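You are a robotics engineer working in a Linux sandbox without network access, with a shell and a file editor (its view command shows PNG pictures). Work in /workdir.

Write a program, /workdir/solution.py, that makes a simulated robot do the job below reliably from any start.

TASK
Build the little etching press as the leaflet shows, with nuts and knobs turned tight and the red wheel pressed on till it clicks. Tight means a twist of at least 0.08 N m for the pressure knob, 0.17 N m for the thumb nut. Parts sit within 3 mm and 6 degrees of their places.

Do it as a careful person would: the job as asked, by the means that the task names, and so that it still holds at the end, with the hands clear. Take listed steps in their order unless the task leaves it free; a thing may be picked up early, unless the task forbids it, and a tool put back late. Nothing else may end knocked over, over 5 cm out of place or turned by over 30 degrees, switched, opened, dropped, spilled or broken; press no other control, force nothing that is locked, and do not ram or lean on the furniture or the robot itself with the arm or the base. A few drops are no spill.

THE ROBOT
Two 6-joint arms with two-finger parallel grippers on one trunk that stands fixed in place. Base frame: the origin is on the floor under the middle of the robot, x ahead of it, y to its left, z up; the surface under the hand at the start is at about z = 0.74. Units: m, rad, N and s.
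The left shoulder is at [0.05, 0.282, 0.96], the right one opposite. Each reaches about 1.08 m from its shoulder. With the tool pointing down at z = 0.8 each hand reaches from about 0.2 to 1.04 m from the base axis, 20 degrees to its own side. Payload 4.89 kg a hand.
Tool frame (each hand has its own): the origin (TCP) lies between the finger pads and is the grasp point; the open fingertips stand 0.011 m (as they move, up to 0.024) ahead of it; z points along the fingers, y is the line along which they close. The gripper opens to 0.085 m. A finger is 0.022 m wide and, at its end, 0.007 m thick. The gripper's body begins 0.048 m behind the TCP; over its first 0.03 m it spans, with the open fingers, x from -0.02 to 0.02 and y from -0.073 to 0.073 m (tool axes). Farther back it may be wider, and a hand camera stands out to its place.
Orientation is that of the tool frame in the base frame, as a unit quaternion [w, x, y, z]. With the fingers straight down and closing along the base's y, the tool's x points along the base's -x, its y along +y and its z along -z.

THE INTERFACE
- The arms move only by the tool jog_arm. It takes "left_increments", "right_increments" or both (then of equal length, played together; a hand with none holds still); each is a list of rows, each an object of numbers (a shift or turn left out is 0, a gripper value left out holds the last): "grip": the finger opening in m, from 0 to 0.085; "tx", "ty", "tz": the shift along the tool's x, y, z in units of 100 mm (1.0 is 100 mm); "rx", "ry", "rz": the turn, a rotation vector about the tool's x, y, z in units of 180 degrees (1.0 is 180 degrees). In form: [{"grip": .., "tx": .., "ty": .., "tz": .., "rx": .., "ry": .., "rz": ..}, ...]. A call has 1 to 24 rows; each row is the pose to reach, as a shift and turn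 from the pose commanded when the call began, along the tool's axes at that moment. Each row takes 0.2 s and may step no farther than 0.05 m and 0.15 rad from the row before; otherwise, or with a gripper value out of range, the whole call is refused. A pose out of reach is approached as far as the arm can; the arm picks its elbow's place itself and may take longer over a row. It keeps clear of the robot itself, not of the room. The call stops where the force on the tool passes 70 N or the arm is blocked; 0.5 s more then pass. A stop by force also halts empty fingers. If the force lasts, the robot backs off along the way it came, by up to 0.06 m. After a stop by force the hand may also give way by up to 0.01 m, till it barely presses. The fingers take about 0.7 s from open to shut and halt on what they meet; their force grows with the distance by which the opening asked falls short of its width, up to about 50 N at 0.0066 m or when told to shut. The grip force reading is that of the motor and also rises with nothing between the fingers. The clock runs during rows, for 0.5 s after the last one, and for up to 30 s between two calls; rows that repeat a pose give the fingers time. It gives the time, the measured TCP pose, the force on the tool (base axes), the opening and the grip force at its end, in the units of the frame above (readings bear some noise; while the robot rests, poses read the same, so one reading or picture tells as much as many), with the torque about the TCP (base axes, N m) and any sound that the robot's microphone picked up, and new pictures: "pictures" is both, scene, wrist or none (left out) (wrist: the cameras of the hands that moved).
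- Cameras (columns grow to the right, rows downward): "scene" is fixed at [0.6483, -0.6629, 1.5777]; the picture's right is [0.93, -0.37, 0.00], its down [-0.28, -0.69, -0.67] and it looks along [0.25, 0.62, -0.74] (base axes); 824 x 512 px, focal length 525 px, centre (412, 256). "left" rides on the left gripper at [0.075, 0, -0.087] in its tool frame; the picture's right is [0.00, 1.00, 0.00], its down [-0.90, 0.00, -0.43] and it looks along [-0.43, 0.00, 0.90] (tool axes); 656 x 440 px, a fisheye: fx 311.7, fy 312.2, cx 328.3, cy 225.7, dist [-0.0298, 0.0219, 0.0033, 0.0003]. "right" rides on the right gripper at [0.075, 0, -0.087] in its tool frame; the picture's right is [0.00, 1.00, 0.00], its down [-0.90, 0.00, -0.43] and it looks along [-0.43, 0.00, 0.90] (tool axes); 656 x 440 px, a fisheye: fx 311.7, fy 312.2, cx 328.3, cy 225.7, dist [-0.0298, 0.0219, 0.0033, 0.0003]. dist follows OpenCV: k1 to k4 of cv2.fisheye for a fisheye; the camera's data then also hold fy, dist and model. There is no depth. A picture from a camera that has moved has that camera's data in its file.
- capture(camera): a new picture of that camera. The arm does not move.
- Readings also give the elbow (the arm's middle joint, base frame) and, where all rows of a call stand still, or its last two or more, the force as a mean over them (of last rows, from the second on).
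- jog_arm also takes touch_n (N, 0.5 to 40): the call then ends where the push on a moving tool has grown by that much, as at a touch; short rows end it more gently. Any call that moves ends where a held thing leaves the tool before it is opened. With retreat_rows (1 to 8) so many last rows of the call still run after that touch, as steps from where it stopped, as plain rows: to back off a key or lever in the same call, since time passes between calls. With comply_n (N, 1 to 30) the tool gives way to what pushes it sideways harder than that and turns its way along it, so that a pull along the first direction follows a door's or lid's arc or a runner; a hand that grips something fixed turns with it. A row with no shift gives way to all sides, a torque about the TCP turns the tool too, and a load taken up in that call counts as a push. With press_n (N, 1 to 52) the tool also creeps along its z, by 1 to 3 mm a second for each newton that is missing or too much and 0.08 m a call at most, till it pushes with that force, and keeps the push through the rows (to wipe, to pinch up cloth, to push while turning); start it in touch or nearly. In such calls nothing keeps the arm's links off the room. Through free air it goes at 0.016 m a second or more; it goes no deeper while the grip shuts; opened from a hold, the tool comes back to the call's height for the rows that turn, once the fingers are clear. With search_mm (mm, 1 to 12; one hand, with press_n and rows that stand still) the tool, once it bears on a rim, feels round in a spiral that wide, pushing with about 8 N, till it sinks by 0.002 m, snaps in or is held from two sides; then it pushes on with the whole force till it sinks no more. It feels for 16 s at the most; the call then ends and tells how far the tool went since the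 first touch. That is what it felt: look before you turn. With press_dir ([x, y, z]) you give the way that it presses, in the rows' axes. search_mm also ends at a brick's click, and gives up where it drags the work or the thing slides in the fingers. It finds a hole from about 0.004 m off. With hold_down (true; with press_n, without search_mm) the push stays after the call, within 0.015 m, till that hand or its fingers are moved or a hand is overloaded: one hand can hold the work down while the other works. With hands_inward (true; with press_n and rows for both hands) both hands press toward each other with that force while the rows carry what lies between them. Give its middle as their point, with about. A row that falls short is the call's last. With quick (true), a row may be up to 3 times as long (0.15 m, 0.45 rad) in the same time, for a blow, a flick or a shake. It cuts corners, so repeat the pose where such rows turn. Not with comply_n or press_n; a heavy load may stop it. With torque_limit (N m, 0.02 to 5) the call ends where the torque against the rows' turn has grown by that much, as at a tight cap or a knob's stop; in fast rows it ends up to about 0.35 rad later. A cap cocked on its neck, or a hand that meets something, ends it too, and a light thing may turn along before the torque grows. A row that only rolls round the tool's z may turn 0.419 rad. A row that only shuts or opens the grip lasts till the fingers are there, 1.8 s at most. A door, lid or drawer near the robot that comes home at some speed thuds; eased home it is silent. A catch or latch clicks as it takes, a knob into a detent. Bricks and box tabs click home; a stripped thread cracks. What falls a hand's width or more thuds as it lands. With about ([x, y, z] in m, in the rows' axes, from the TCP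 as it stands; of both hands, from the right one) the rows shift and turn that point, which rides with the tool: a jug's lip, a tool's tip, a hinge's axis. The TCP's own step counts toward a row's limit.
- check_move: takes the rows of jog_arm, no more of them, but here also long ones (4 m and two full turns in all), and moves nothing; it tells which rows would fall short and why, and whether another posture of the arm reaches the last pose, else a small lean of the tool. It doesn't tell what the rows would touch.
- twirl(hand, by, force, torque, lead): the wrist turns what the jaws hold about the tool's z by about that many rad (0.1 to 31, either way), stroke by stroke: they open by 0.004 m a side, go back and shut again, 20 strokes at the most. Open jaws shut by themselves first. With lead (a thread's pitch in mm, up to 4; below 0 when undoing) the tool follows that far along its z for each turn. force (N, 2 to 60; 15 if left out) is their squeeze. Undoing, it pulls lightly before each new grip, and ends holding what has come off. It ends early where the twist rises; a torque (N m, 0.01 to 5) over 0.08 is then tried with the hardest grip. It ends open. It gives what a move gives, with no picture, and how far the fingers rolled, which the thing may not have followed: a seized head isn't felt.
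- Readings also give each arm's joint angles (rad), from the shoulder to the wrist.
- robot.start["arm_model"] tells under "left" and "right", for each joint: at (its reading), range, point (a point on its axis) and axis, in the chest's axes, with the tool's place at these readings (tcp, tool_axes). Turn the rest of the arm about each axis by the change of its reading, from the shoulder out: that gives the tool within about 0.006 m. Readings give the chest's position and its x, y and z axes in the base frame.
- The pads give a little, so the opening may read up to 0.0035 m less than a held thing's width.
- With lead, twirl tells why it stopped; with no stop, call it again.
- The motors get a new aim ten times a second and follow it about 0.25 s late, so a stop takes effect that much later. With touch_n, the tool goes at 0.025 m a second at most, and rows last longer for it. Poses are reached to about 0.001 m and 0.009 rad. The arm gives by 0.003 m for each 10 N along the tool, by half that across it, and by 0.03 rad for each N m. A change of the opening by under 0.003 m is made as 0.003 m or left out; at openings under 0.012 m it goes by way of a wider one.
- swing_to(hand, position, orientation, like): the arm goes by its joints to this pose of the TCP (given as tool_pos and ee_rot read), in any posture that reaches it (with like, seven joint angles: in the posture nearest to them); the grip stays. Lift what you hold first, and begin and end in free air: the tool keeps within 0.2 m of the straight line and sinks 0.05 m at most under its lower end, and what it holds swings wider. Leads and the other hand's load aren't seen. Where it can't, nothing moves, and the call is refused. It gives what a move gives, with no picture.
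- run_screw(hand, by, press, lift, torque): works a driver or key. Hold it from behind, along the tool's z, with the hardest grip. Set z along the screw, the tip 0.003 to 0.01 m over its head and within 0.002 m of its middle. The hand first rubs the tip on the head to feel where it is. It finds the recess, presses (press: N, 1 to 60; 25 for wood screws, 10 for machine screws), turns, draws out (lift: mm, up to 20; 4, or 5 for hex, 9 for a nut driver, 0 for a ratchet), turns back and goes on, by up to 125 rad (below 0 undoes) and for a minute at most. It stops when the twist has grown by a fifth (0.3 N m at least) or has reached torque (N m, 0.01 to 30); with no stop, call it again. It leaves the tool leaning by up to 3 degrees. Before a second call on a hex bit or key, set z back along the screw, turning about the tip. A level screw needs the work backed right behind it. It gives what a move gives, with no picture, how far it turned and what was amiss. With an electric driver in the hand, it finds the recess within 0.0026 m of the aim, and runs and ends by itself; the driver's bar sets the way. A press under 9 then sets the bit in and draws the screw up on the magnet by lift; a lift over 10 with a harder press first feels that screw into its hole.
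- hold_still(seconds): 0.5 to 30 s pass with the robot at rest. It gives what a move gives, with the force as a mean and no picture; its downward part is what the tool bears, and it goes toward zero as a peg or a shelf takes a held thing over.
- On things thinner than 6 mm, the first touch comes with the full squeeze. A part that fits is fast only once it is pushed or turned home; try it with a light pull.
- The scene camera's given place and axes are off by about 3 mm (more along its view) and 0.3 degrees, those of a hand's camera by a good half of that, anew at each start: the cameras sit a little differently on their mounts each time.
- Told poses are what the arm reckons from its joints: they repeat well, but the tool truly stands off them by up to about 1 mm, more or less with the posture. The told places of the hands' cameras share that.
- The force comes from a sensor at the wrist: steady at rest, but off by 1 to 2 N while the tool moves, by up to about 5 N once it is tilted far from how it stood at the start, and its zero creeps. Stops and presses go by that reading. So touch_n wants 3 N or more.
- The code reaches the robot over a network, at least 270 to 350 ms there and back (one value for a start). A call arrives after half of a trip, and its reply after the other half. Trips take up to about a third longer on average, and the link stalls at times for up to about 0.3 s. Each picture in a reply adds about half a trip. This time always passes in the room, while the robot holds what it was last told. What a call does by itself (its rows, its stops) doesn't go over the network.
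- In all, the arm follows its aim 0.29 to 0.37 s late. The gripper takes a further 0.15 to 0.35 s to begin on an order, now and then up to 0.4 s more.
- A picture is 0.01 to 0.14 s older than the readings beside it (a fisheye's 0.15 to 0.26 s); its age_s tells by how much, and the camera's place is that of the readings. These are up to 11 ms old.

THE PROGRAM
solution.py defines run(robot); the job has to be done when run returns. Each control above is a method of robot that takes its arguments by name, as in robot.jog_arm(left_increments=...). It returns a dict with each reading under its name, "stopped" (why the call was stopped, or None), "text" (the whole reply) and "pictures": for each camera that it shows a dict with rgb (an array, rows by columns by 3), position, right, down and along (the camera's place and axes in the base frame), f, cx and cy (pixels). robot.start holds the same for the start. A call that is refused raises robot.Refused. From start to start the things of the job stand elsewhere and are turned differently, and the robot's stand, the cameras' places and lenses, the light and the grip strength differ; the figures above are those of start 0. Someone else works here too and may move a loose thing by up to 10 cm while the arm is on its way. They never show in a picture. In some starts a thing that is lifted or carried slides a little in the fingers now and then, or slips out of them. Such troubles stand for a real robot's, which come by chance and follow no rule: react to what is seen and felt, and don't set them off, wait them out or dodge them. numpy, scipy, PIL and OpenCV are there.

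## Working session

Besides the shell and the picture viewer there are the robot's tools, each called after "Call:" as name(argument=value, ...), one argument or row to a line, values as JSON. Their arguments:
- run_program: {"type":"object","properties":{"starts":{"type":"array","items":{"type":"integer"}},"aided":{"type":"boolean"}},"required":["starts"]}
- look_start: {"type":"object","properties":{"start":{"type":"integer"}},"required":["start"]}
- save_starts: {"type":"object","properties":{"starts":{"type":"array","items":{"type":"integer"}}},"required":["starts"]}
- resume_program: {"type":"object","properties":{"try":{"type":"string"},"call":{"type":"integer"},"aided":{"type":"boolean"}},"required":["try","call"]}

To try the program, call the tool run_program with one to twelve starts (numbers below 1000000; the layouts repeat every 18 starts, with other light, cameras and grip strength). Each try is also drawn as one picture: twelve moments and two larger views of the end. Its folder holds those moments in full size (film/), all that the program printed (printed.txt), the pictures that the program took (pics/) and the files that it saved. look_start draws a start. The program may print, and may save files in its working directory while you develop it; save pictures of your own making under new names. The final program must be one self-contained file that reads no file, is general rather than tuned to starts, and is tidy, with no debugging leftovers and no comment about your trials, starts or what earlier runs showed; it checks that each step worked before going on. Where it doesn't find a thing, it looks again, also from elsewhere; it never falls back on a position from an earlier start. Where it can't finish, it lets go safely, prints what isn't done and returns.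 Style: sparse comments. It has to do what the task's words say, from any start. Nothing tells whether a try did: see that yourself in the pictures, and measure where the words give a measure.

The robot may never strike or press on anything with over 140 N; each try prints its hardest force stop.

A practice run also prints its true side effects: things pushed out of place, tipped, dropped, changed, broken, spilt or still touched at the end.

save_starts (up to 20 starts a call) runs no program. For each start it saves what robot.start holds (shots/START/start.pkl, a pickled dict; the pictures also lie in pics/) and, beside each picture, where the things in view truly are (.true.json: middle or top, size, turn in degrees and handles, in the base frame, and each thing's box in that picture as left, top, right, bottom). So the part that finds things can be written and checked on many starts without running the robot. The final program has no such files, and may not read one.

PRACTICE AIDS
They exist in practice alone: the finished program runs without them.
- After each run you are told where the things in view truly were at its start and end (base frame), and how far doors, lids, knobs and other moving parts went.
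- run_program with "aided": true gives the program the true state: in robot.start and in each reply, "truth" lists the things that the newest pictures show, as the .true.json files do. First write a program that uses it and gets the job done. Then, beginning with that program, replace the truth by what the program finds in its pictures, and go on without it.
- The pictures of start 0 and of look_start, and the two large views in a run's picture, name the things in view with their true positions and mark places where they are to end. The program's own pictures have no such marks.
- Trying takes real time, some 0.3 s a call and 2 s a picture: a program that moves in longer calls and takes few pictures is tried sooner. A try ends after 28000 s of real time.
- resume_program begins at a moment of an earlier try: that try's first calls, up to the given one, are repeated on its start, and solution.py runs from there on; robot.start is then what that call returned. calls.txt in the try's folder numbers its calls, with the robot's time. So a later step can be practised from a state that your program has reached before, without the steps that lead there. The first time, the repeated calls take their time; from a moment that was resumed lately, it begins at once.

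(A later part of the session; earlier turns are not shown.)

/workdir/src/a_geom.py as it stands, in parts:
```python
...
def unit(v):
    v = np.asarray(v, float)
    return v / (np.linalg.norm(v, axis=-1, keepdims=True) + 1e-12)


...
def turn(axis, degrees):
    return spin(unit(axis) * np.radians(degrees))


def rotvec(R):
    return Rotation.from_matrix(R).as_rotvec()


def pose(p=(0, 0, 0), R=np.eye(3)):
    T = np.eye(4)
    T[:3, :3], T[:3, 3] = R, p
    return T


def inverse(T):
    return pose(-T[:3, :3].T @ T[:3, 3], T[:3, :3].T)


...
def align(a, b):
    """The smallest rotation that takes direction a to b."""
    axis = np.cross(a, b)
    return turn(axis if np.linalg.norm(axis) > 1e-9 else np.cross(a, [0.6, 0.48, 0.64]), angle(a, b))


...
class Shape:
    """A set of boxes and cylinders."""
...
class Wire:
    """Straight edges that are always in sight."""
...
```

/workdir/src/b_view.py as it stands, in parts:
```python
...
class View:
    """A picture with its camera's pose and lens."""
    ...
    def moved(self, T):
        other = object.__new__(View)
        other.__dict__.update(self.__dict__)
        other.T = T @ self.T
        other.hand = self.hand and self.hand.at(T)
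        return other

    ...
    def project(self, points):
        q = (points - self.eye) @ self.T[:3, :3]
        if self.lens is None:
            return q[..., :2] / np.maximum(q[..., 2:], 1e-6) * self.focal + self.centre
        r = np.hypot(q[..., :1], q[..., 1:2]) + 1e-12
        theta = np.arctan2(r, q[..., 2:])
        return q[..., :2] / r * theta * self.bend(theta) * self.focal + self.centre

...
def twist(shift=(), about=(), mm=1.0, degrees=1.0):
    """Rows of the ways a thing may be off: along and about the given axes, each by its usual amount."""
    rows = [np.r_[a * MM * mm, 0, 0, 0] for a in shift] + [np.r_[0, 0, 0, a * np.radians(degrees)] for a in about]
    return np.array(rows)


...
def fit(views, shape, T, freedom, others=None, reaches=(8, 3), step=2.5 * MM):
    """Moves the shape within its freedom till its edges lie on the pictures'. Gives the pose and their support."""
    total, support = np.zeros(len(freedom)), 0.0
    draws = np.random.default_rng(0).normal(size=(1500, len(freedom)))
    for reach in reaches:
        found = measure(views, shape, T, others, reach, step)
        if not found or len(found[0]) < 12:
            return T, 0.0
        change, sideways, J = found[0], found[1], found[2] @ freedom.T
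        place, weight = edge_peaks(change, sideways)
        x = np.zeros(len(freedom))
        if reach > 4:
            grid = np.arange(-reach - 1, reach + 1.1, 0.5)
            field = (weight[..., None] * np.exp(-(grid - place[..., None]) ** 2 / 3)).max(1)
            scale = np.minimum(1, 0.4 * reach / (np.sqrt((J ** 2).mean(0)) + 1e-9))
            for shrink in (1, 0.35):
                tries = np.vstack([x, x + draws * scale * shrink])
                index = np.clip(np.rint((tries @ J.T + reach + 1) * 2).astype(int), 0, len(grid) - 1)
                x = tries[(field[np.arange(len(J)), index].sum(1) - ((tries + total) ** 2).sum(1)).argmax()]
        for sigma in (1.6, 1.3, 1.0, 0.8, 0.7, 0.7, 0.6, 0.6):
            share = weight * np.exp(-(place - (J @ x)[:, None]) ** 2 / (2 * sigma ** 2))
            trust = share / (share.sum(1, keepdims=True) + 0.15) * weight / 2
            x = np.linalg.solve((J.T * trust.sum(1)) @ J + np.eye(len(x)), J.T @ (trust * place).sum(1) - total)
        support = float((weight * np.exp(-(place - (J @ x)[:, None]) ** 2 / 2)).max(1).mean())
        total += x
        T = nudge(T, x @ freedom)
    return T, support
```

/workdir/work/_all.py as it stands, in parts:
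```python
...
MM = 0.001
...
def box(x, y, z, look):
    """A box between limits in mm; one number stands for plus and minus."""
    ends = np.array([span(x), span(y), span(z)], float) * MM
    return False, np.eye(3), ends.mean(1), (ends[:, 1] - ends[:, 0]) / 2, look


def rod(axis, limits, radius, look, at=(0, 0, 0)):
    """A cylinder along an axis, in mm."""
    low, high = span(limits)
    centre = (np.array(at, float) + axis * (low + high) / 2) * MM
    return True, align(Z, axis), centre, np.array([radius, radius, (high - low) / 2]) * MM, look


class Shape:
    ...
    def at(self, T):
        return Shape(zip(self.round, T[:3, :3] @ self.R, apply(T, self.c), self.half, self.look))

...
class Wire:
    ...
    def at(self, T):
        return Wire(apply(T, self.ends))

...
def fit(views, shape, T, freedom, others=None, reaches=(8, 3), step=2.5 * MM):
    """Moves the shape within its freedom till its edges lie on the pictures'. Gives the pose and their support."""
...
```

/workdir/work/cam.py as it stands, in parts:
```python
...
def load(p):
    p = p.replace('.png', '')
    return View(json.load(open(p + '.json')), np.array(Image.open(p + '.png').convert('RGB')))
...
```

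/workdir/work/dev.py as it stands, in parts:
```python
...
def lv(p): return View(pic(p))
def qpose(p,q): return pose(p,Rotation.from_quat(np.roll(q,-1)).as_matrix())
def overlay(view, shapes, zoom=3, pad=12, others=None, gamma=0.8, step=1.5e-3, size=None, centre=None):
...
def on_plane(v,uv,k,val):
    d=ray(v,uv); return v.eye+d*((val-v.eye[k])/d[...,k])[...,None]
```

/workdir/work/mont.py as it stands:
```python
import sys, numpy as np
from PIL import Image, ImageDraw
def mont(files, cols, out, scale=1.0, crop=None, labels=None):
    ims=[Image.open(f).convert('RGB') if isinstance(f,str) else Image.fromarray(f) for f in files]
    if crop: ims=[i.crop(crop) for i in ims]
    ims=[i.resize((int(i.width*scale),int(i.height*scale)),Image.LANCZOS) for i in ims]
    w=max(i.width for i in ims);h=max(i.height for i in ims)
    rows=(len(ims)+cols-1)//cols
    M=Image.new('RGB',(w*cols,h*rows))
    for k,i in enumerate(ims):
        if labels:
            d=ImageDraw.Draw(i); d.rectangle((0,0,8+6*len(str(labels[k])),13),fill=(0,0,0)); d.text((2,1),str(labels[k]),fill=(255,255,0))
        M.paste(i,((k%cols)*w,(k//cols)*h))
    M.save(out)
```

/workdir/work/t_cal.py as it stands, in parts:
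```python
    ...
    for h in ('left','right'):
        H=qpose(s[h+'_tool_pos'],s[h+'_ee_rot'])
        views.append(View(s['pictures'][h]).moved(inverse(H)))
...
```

View /workdir/work/m.png

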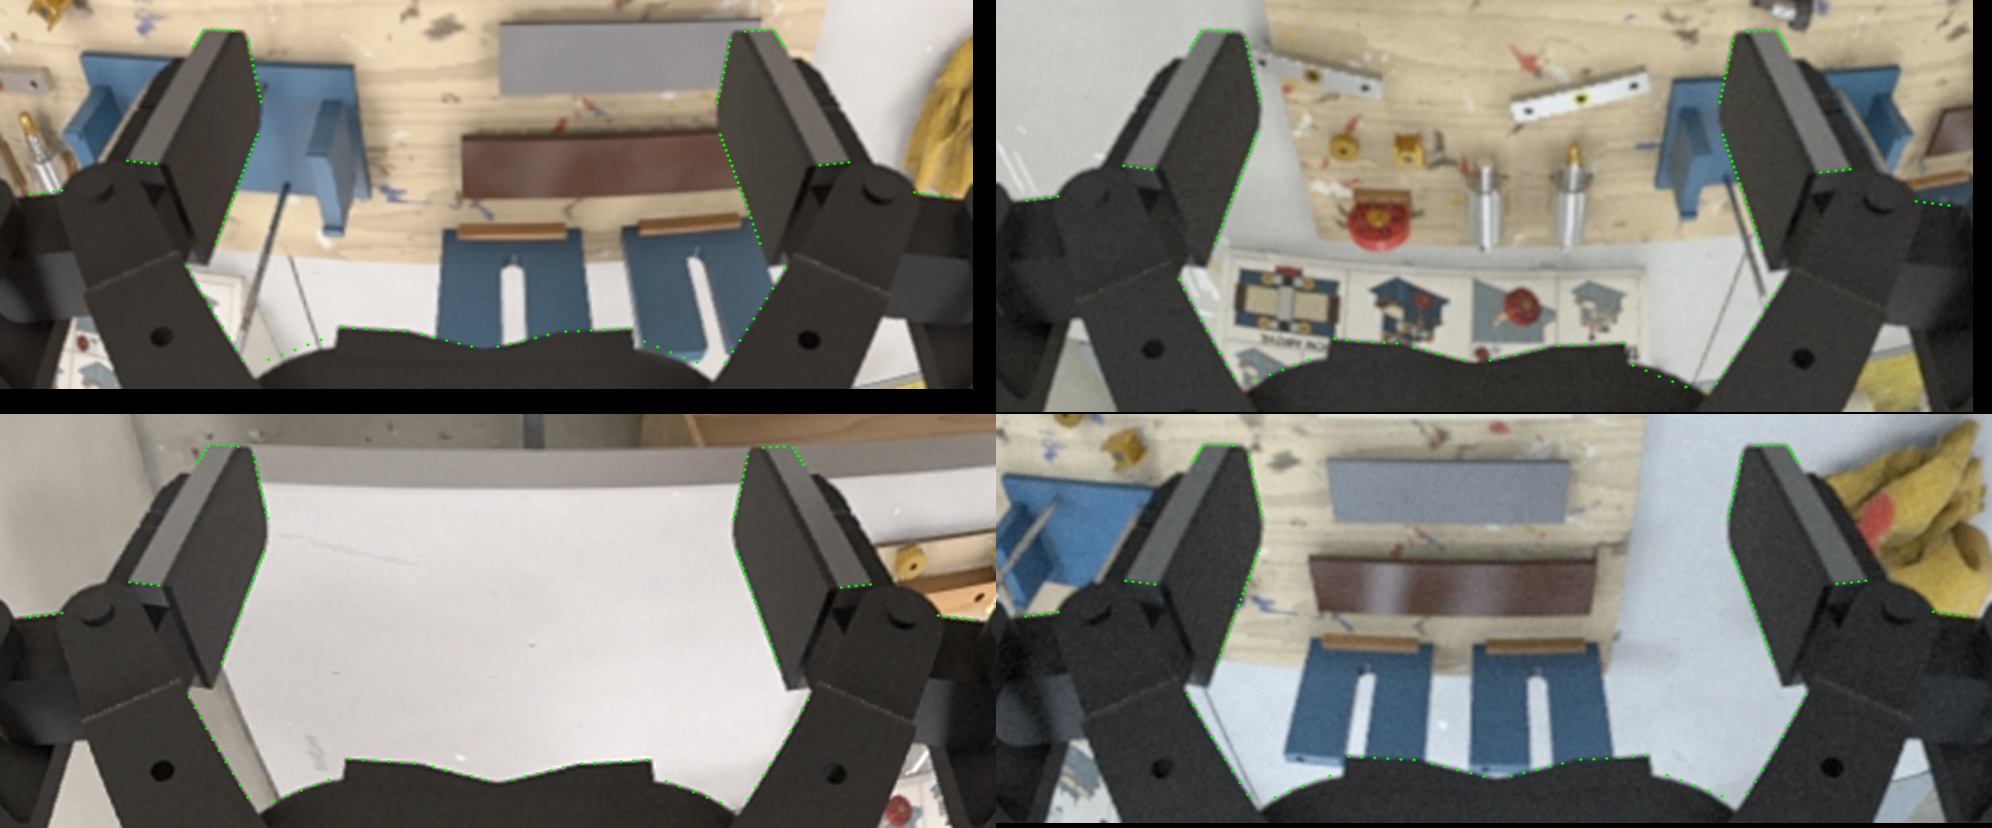

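```bash
cd /workdir; cat > src/c_parts.py <<'E'


# ---------------------------------------------------------------- the hand

HALF_OUTLINE = np.array([
    [(-11, 42.7, -21), (-11, 42.7, 6)], [(-7, 42.6, 10.8), (7, 42.6, 10.8)], [(10, 44.3, 8.9), (10, 48.3, 9)],
    [(11, 49, 7), (11, 49.1, 2)], [(11, 44.5, -26.5), (11, 49, -26.6)], [(11, 8.2, -49.1), (11, 14.7, -49.1)],
    [(11, 1.3, -50.8), (11, 6.4, -49.5)], [(19.5, 29.4, -49.5), (19.5, 20.9, -59.4)]]) * MM
OPEN_HAND = Wire(np.vstack([HALF_OUTLINE, HALF_OUTLINE * [1, -1, 1]]))


def mount_error(views):
    """Where the open fingers seem to stand, in views that are given in the tool's frame."""
    freedom = twist((X, Y, Z), (X, Y, Z), 1.5, 0.17)
    starts = [pose(np.array(p) * MM) for p in itertools.product((-2, 2), repeat=3)]
    found = [fit(views[:2], OPEN_HAND, T, freedom, reaches=(12, 6, 3), step=1.5 * MM) for T in starts]
    best = max(found, key=lambda f: f[1])[0]
    return fit(views, OPEN_HAND, pose(best[:3, 3]), freedom, reaches=(3, 3, 2), step=0.5 * MM)
E
cat >> work/dev.py <<'E'
_K={}
def cal(run,hand,start):
    key=(run,hand)
    if key not in _K:
        s=pickle.load(open(f'/workdir/shots/{start}/start.pkl','rb'))
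        H=qpose(s[hand+'_tool_pos'],s[hand+'_ee_rot'])
        v=View(s['pictures'][hand]).moved(inverse(H))
        C,sup=mount_error([v])
        _K[key]=(v.T,inverse(C)@v.T)
        print('cal',hand,C[:3,3]*1000,sup)
    return _K[key]
def cv(run,n,hand,start=0):
    told,true=cal(run,hand,start)
    v=lv(f'/workdir/runs/{run}/pics/{n:03d}_{hand}')
    H=v.T@inverse(told); v.T=H@true; v.H=H
    return v
def grid(v,o,ex,ey,x0,x1,y0,y1,res,step=5,gain=1.3):
    o=np.asarray(o,float)*MM
    a,b=np.meshgrid(np.arange(x0,x1,res),np.arange(y1,y0,-res))
    m=v.project(o+(a[...,None]*np.asarray(ex)+b[...,None]*np.asarray(ey))*MM).astype(np.float32)
    im=np.clip(cv2.remap(v.rgb,m[...,0],m[...,1],cv2.INTER_CUBIC),0,255)
    im=(255*(im/255.)**(1/gain)).astype(np.uint8); ov=im.copy()
    for x in np.arange(np.ceil(x0/step)*step,x1,step):
        u=int(round((x-x0)/res)); cv2.line(ov,(u,0),(u,im.shape[0]),(0,255,255),1)
        if round(x/step)%2==0: cv2.putText(im,'%d'%round(x),(u+1,im.shape[0]-3),0,0.35,(255,0,0),1)
    for y in np.arange(np.ceil(y0/step)*step,y1,step):
        u=int(round((y1-y)/res)); cv2.line(ov,(0,u),(im.shape[1],u),(0,255,255),1)
        if round(y/step)%2==0: cv2.putText(im,'%d'%round(y),(1,u-1),0,0.35,(255,0,0),1)
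    return cv2.addWeighted(im,0.75,ov,0.25,0)
E
cd work; python3 - <<'E'
from dev import *
r='004_start0'
def R(n): return cv(r,n,'right')
a=grid(R(13),[915,-111,765],X,unit([0,0.75,0.66]),-80,62,-25,25,0.16)
b=grid(R(5),[915,-181,765],X,unit([0,1,0.5]),-70,72,-25,25,0.16)
mont([a,b],2,'m.png')
c=grid(R(3),[918,-255,749],-Y,Z,-35,35,-3,62,0.16)
d=grid(R(5),[925,-255,801],-Y,X,-35,35,-30,35,0.16)
e=grid(R(22),[745,-48,771],turn(Z,136)@X,turn(Z,136)@Y,-20,20,-18,18,0.09)
f=grid(R(17),np.array([745,-48,749])+turn(Z,136)@Y*10.5,turn(Z,-44)@X,Z,-20,20,-6,30,0.09)
g=grid(R(38),[645,-290,756],X,Y,-35,35,-32,33,0.16)
h=grid(R(47),[818,-132,761],Y,-X,-58,12,-30,35,0.16)
i=grid(R(30),[690,-230,749],-Y,Z,-50,20,-10,55,0.16)
j=grid(R(26),[670,-113,762],Y,-X,-20,20,-18,18,0.09)
mont([c,d,e,f,g,h,i,j],4,'m2.png')
A,B=Image.open('m.png'),Image.open('m2.png'); M=Image.new('RGB',(max(A.width,B.width),A.height+B.height)); M.paste(A,(0,0)); M.paste(B,(0,A.height)); M.save('m.png')
E
```

```text
cal right [ 0.18 -2.35  1.39] 0.8889717121795427
```

View /workdir/work/m.png

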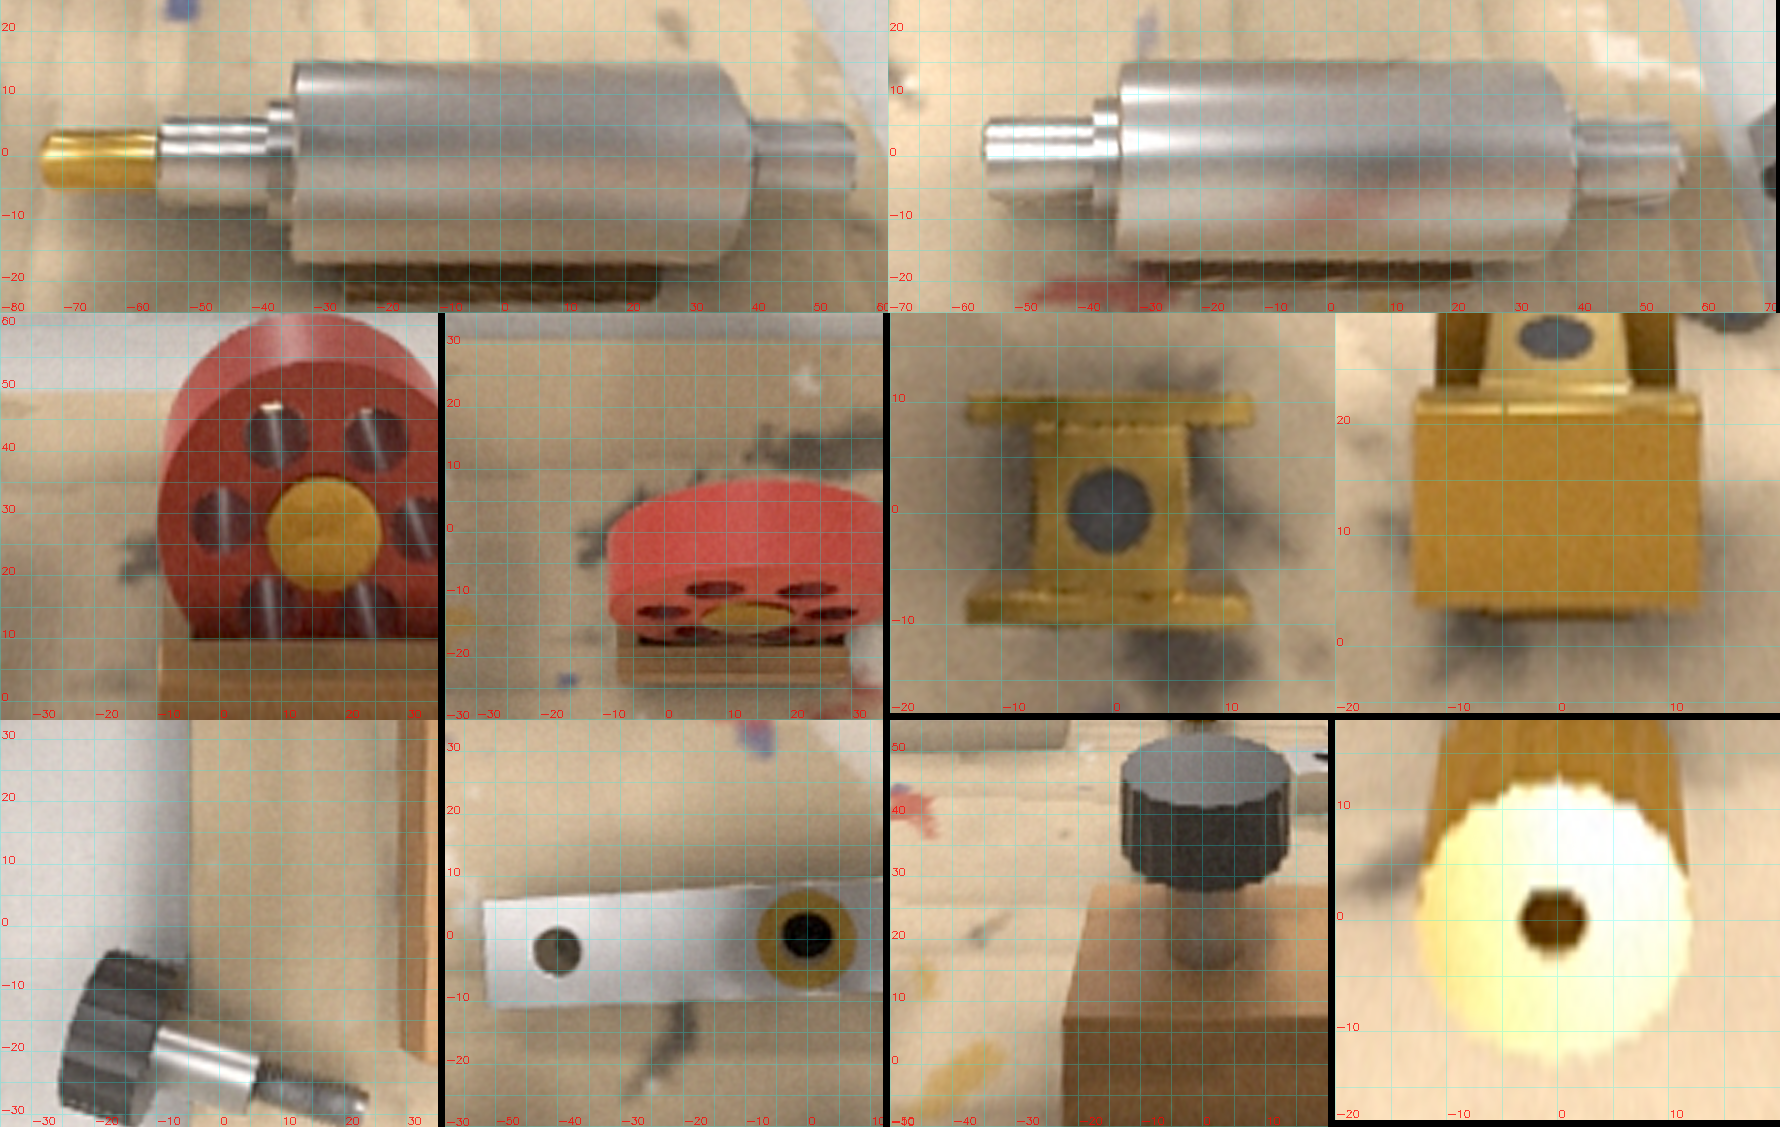

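```bash
cd /workdir/work; cat > t_dims.py <<'E'
from dev import *
r='004_start0'
def R(n): return cv(r,n,'right')
def L(n): return cv(r,n,'left')
def base(p):
    s=[box(p['px'],p['py'],(-p['pz'],0),'blue')]
    for k in (-1,1):
        ys=sorted((k*p['y0'],k*p['y1']))
        s.append(box(p['lx0'],ys,(0,p['h']),'blue'))
        for j in (-1,1):
            s.append(box(sorted((j*p['lx0'],j*p['lx1'])),ys,(0,p['lh']),'blue'))
            s.append(rod(Z,(0,p['sh']),p['sr'],'steel',(j*p['sx'],k*p['sy'],0)))
    return Shape(s)
def frame(p):
    s=[box(7,p['s'],(0,p['b']),'blue')]
    for k in (-1,1):
        s+=[box(7,sorted((k*p['s'],k*52)),(0,119),'blue'),rod(Z,(118,119.1),p['r'],'dark',(0,k*p['y'],0))]
    return Shape(s)
def roller(p):
    return Shape([rod(X,p['b'],16,'steel'),rod(X,p['s'],p['sr'],'steel'),rod(X,54,p['jr'],'steel'),rod(X,(-72,-54),p['tr'],'brass')])
def wheel(p):
    return Shape([rod(X,p['t'],p['r'],'red'),rod(X,(-p['t']-p['c'],0),p['cr'],'brass')])
def block(p):
    return Shape([box(p['i'],p['c'],(0,22),'brass'),box((p['i'],10.5),13,(p['f'],22),'brass'),box((-10.5,-p['i']),13,(p['f'],22),'brass'),rod(Z,(21,22.1),4,'dark')])
def knob(p):
    return Shape([rod(Z,(p['h'],46),p['r'],'black'),rod(Z,(p['c'],p['h']),p['cr'],'steel'),rod(Z,(0,p['c']),p['tr'],'steel')])
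def opt(name,f,p,views,T,free,it=2):
    T,_=fit(views,f(p),T,free,reaches=(16,10,6,3))
    def sc(p): return fit(views,f(p),T,free,reaches=(2,),step=2*MM)[1]
    for d in [2,1,0.5,0.25][-it-1:]:
        for k in p:
            while True:
                c=[sc({**p,k:p[k]+e}) for e in (0,d,-d)]
                j=int(np.argmax(c))
                if j==0: break
                p[k]+=(0,d,-d)[j]
        T,s=fit(views,f(p),T,free,reaches=(3,3))
    print(name,p,T[:3,3]*1000,np.degrees(rotvec(T[:3,:3])),round(s,2))
    return [overlay(v,[f(p).at(T)],size=(440,330)) for v in views[:4]]
flat=twist((X,Y,Z),(Z,),3,2); full=twist((X,Y,Z),(X,Y,Z),3,3)
ims=opt('base',base,dict(px=58,py=100,pz=10,y0=74,y1=88,lx0=29,lx1=36,h=50,lh=54.5,sh=146,sr=2.75,sx=45,sy=40),[L(53),L(57),L(61),L(77)],pose([.845,.06,.759]),flat,3)
ims+=opt('frame',frame,dict(s=7.5,b=28,r=3.5,y=40),[L(65),L(69),L(73)],pose([.95,.395,.749]),flat)[:2]
ims+=opt('roller',roller,dict(b=33,s=37,sr=9,jr=6,tr=4.5),[R(13),R(6),R(10)],pose([.915,-.111,.765]),flat)[:1]
ims+=opt('wheel',wheel,dict(t=7.5,r=26,c=1,cr=9),[R(3),R(5),R(10),R(11)],pose([.925,-.27,.776]),flat)[1:3]
ims+=opt('block',block,dict(i=8,c=7,f=3.5),[R(17),R(18),R(22)],pose([.745,-.048,.749],turn(Z,46)),flat)[:2]
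ims+=opt('knob',knob,dict(h=32,r=13.5,c=16,cr=6,tr=3.75),[R(34),R(38)],pose([.667,-.319,.752],align(Z,unit([-43,13,3]))),full)[:1]
mont(ims,4,'m.png')
E
time python3 t_dims.py
```

```text
cal left [0.78 0.05 3.24] 0.8049490731229506
base {'px': 57, 'py': 99.5, 'pz': 9.25, 'y0': 78.25, 'y1': 91.5, 'lx0': 29.25, 'lx1': 35.5, 'h': 49.5, 'lh': 55.5, 'sh': 147, 'sr': 2.75, 'sx': 45, 'sy': 39.75} [843.69  60.76 759.87] [ 0.    0.   -0.08] 0.63
frame {'s': 7.5, 'b': 26.25, 'r': 3.25, 'y': 40} [949.17 395.05 749.04] [0.   0.   0.18] 0.57
cal right [ 0.18 -2.35  1.39] 0.8889717121795427
roller {'b': 32.75, 's': 32, 'sr': 9, 'jr': 6.75, 'tr': 5.0} [ 914.47 -111.78  764.62] [ 0.    0.   -0.28] 0.56
wheel {'t': 6.75, 'r': 26.75, 'c': 1.5, 'cr': 9} [ 925.58 -271.67  775.97] [ 0.   0.  -0.1] 0.52
block {'i': 7.75, 'c': 6.75, 'f': 4.0} [745.   -48.18 748.77] [ 0.    0.   45.27] 0.63
knob {'h': 31.75, 'r': 13.0, 'c': 17.5, 'cr': 6, 'tr': 3.25} [ 667.37 -319.24  757.63] [-27.06 -90.4    0.27] 0.39
real	0m33.686s
user	0m32.052s
sys	0m0.542s
```

View /workdir/work/m.png

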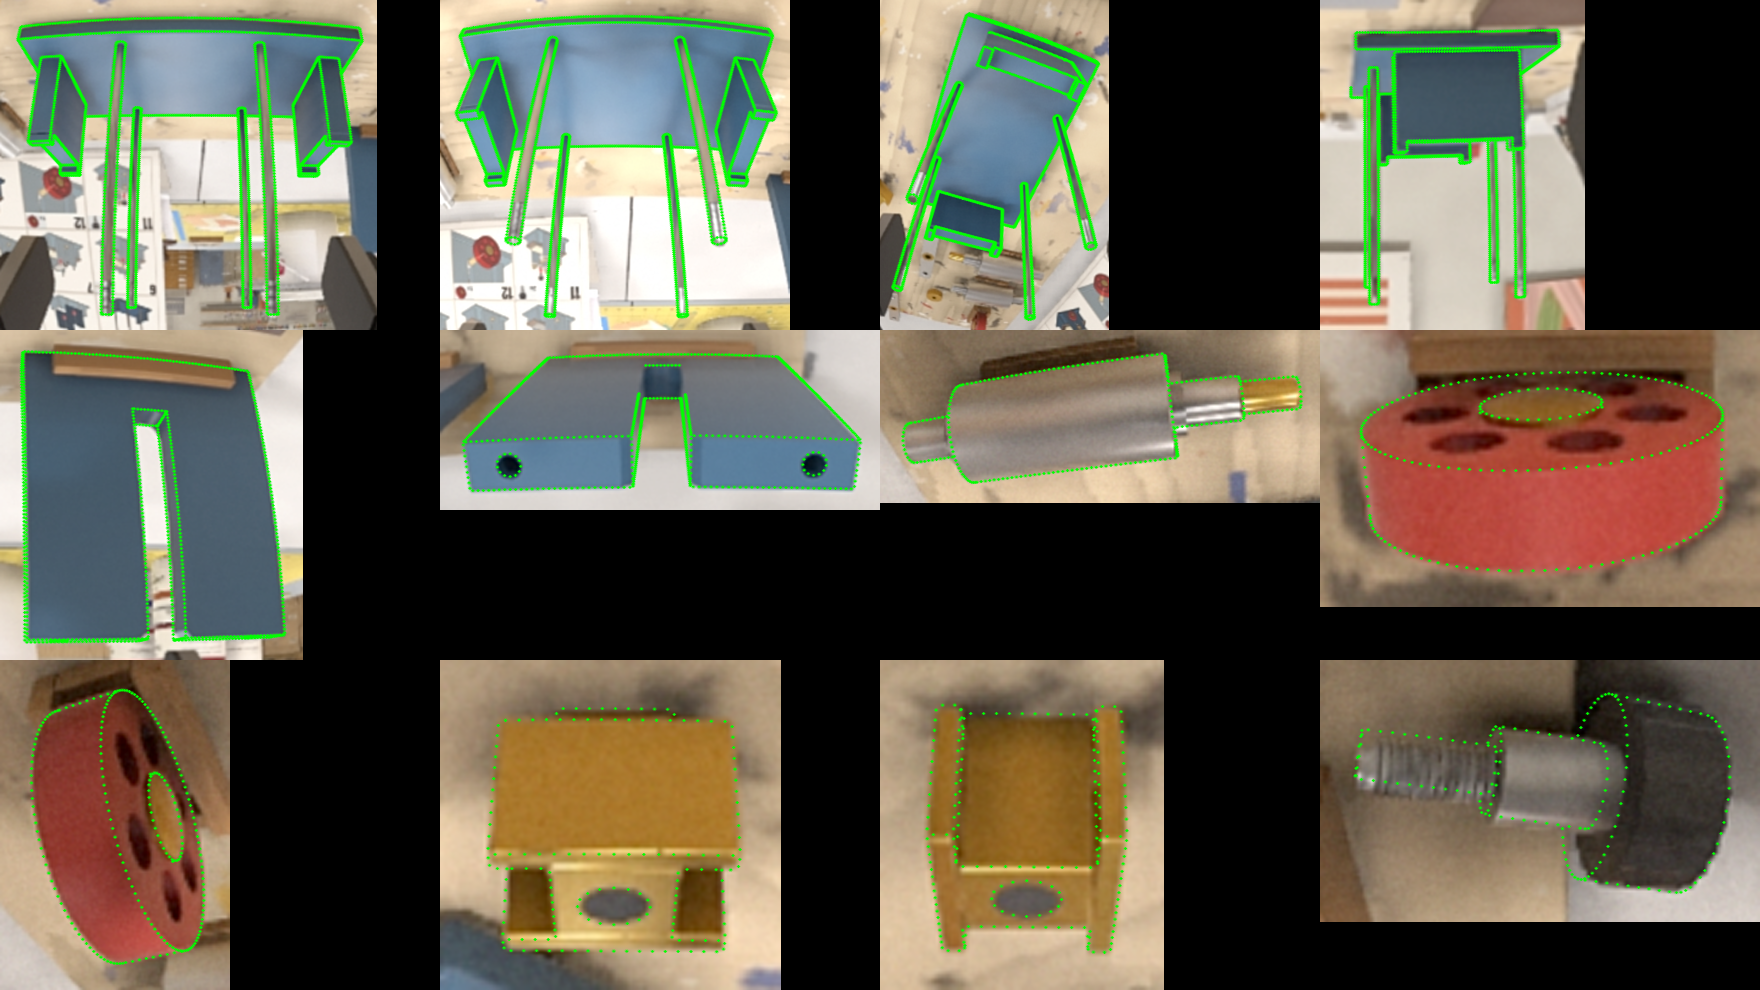

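```bash
cd /workdir
cd work; python3 - <<'E'
from dev import *
r='002_start0'
a=cv(r,7,'right'); b=cv(r,16,'left'); c=cv(r,11,'right'); d=cv(r,9,'right')
def P(v,X_,Y_,i,z): return on_plane(v,[(X_-(i%2)*787)/1.2,(Y_-(i//2)*528)/1.2],2,z*MM)*1000
print('board near right',P(c,1187,758,3,749),'near left',P(b,1328,1162,5,749),'far right',P(cv(r,10,'right'),399,943,2,749),'far edge',P(d,1200,409,1,749), 'table edge',P(c,1180,659,3,740))
for z in (767,): print('holder',[P(c,x,y,3,z) for x,y in ((1238,823),(1238,872),(1390,822),(1272,850))])
r='004_start0'
def R(n): return cv(r,n,'right')
def L(n): return cv(r,n,'left')
ims=[grid(R(30),[677,-255,749],-Y,Z,-60,60,-5,35,0.2),grid(R(38),[690,-280,767],Y,X,-30,60,-20,20,0.2),grid(L(81),[693-15,330,749],-Y,Z,-90,90,-10,25,0.3),
 grid(R(6),[890,-146,749],-Y,Z,-65,65,-5,35,0.22),grid(L(69),[950,395,759],Y,X,-60,60,-25,15,0.2),grid(R(11),[925,-271,761],Y,X,-40,40,-20,20,0.2)]
mont(ims,3,'m.png')
E
```

```text
cal right [ 0.18 -2.35  1.39] 0.8889717121795427
cal left [0.78 0.05 3.24] 0.8049490731229506
board near right [ 640.18 -340.12  749.  ] near left [637.06 460.86 749.  ] far right [ 987.01 -339.    749.  ] far edge [ 990.76 -196.58  749.  ] table edge [ 580.98 -344.52  740.  ]
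holder [array([ 674.22, -311.17,  767.  ]), array([ 705.05, -309.39,  767.  ]), array([ 674.81, -210.58,  767.  ]), array([ 691.12, -289.75,  767.  ])]
cal right [ 0.18 -2.35  1.39] 0.8889717121795427
cal left [0.78 0.05 3.24] 0.8049490731229506
```

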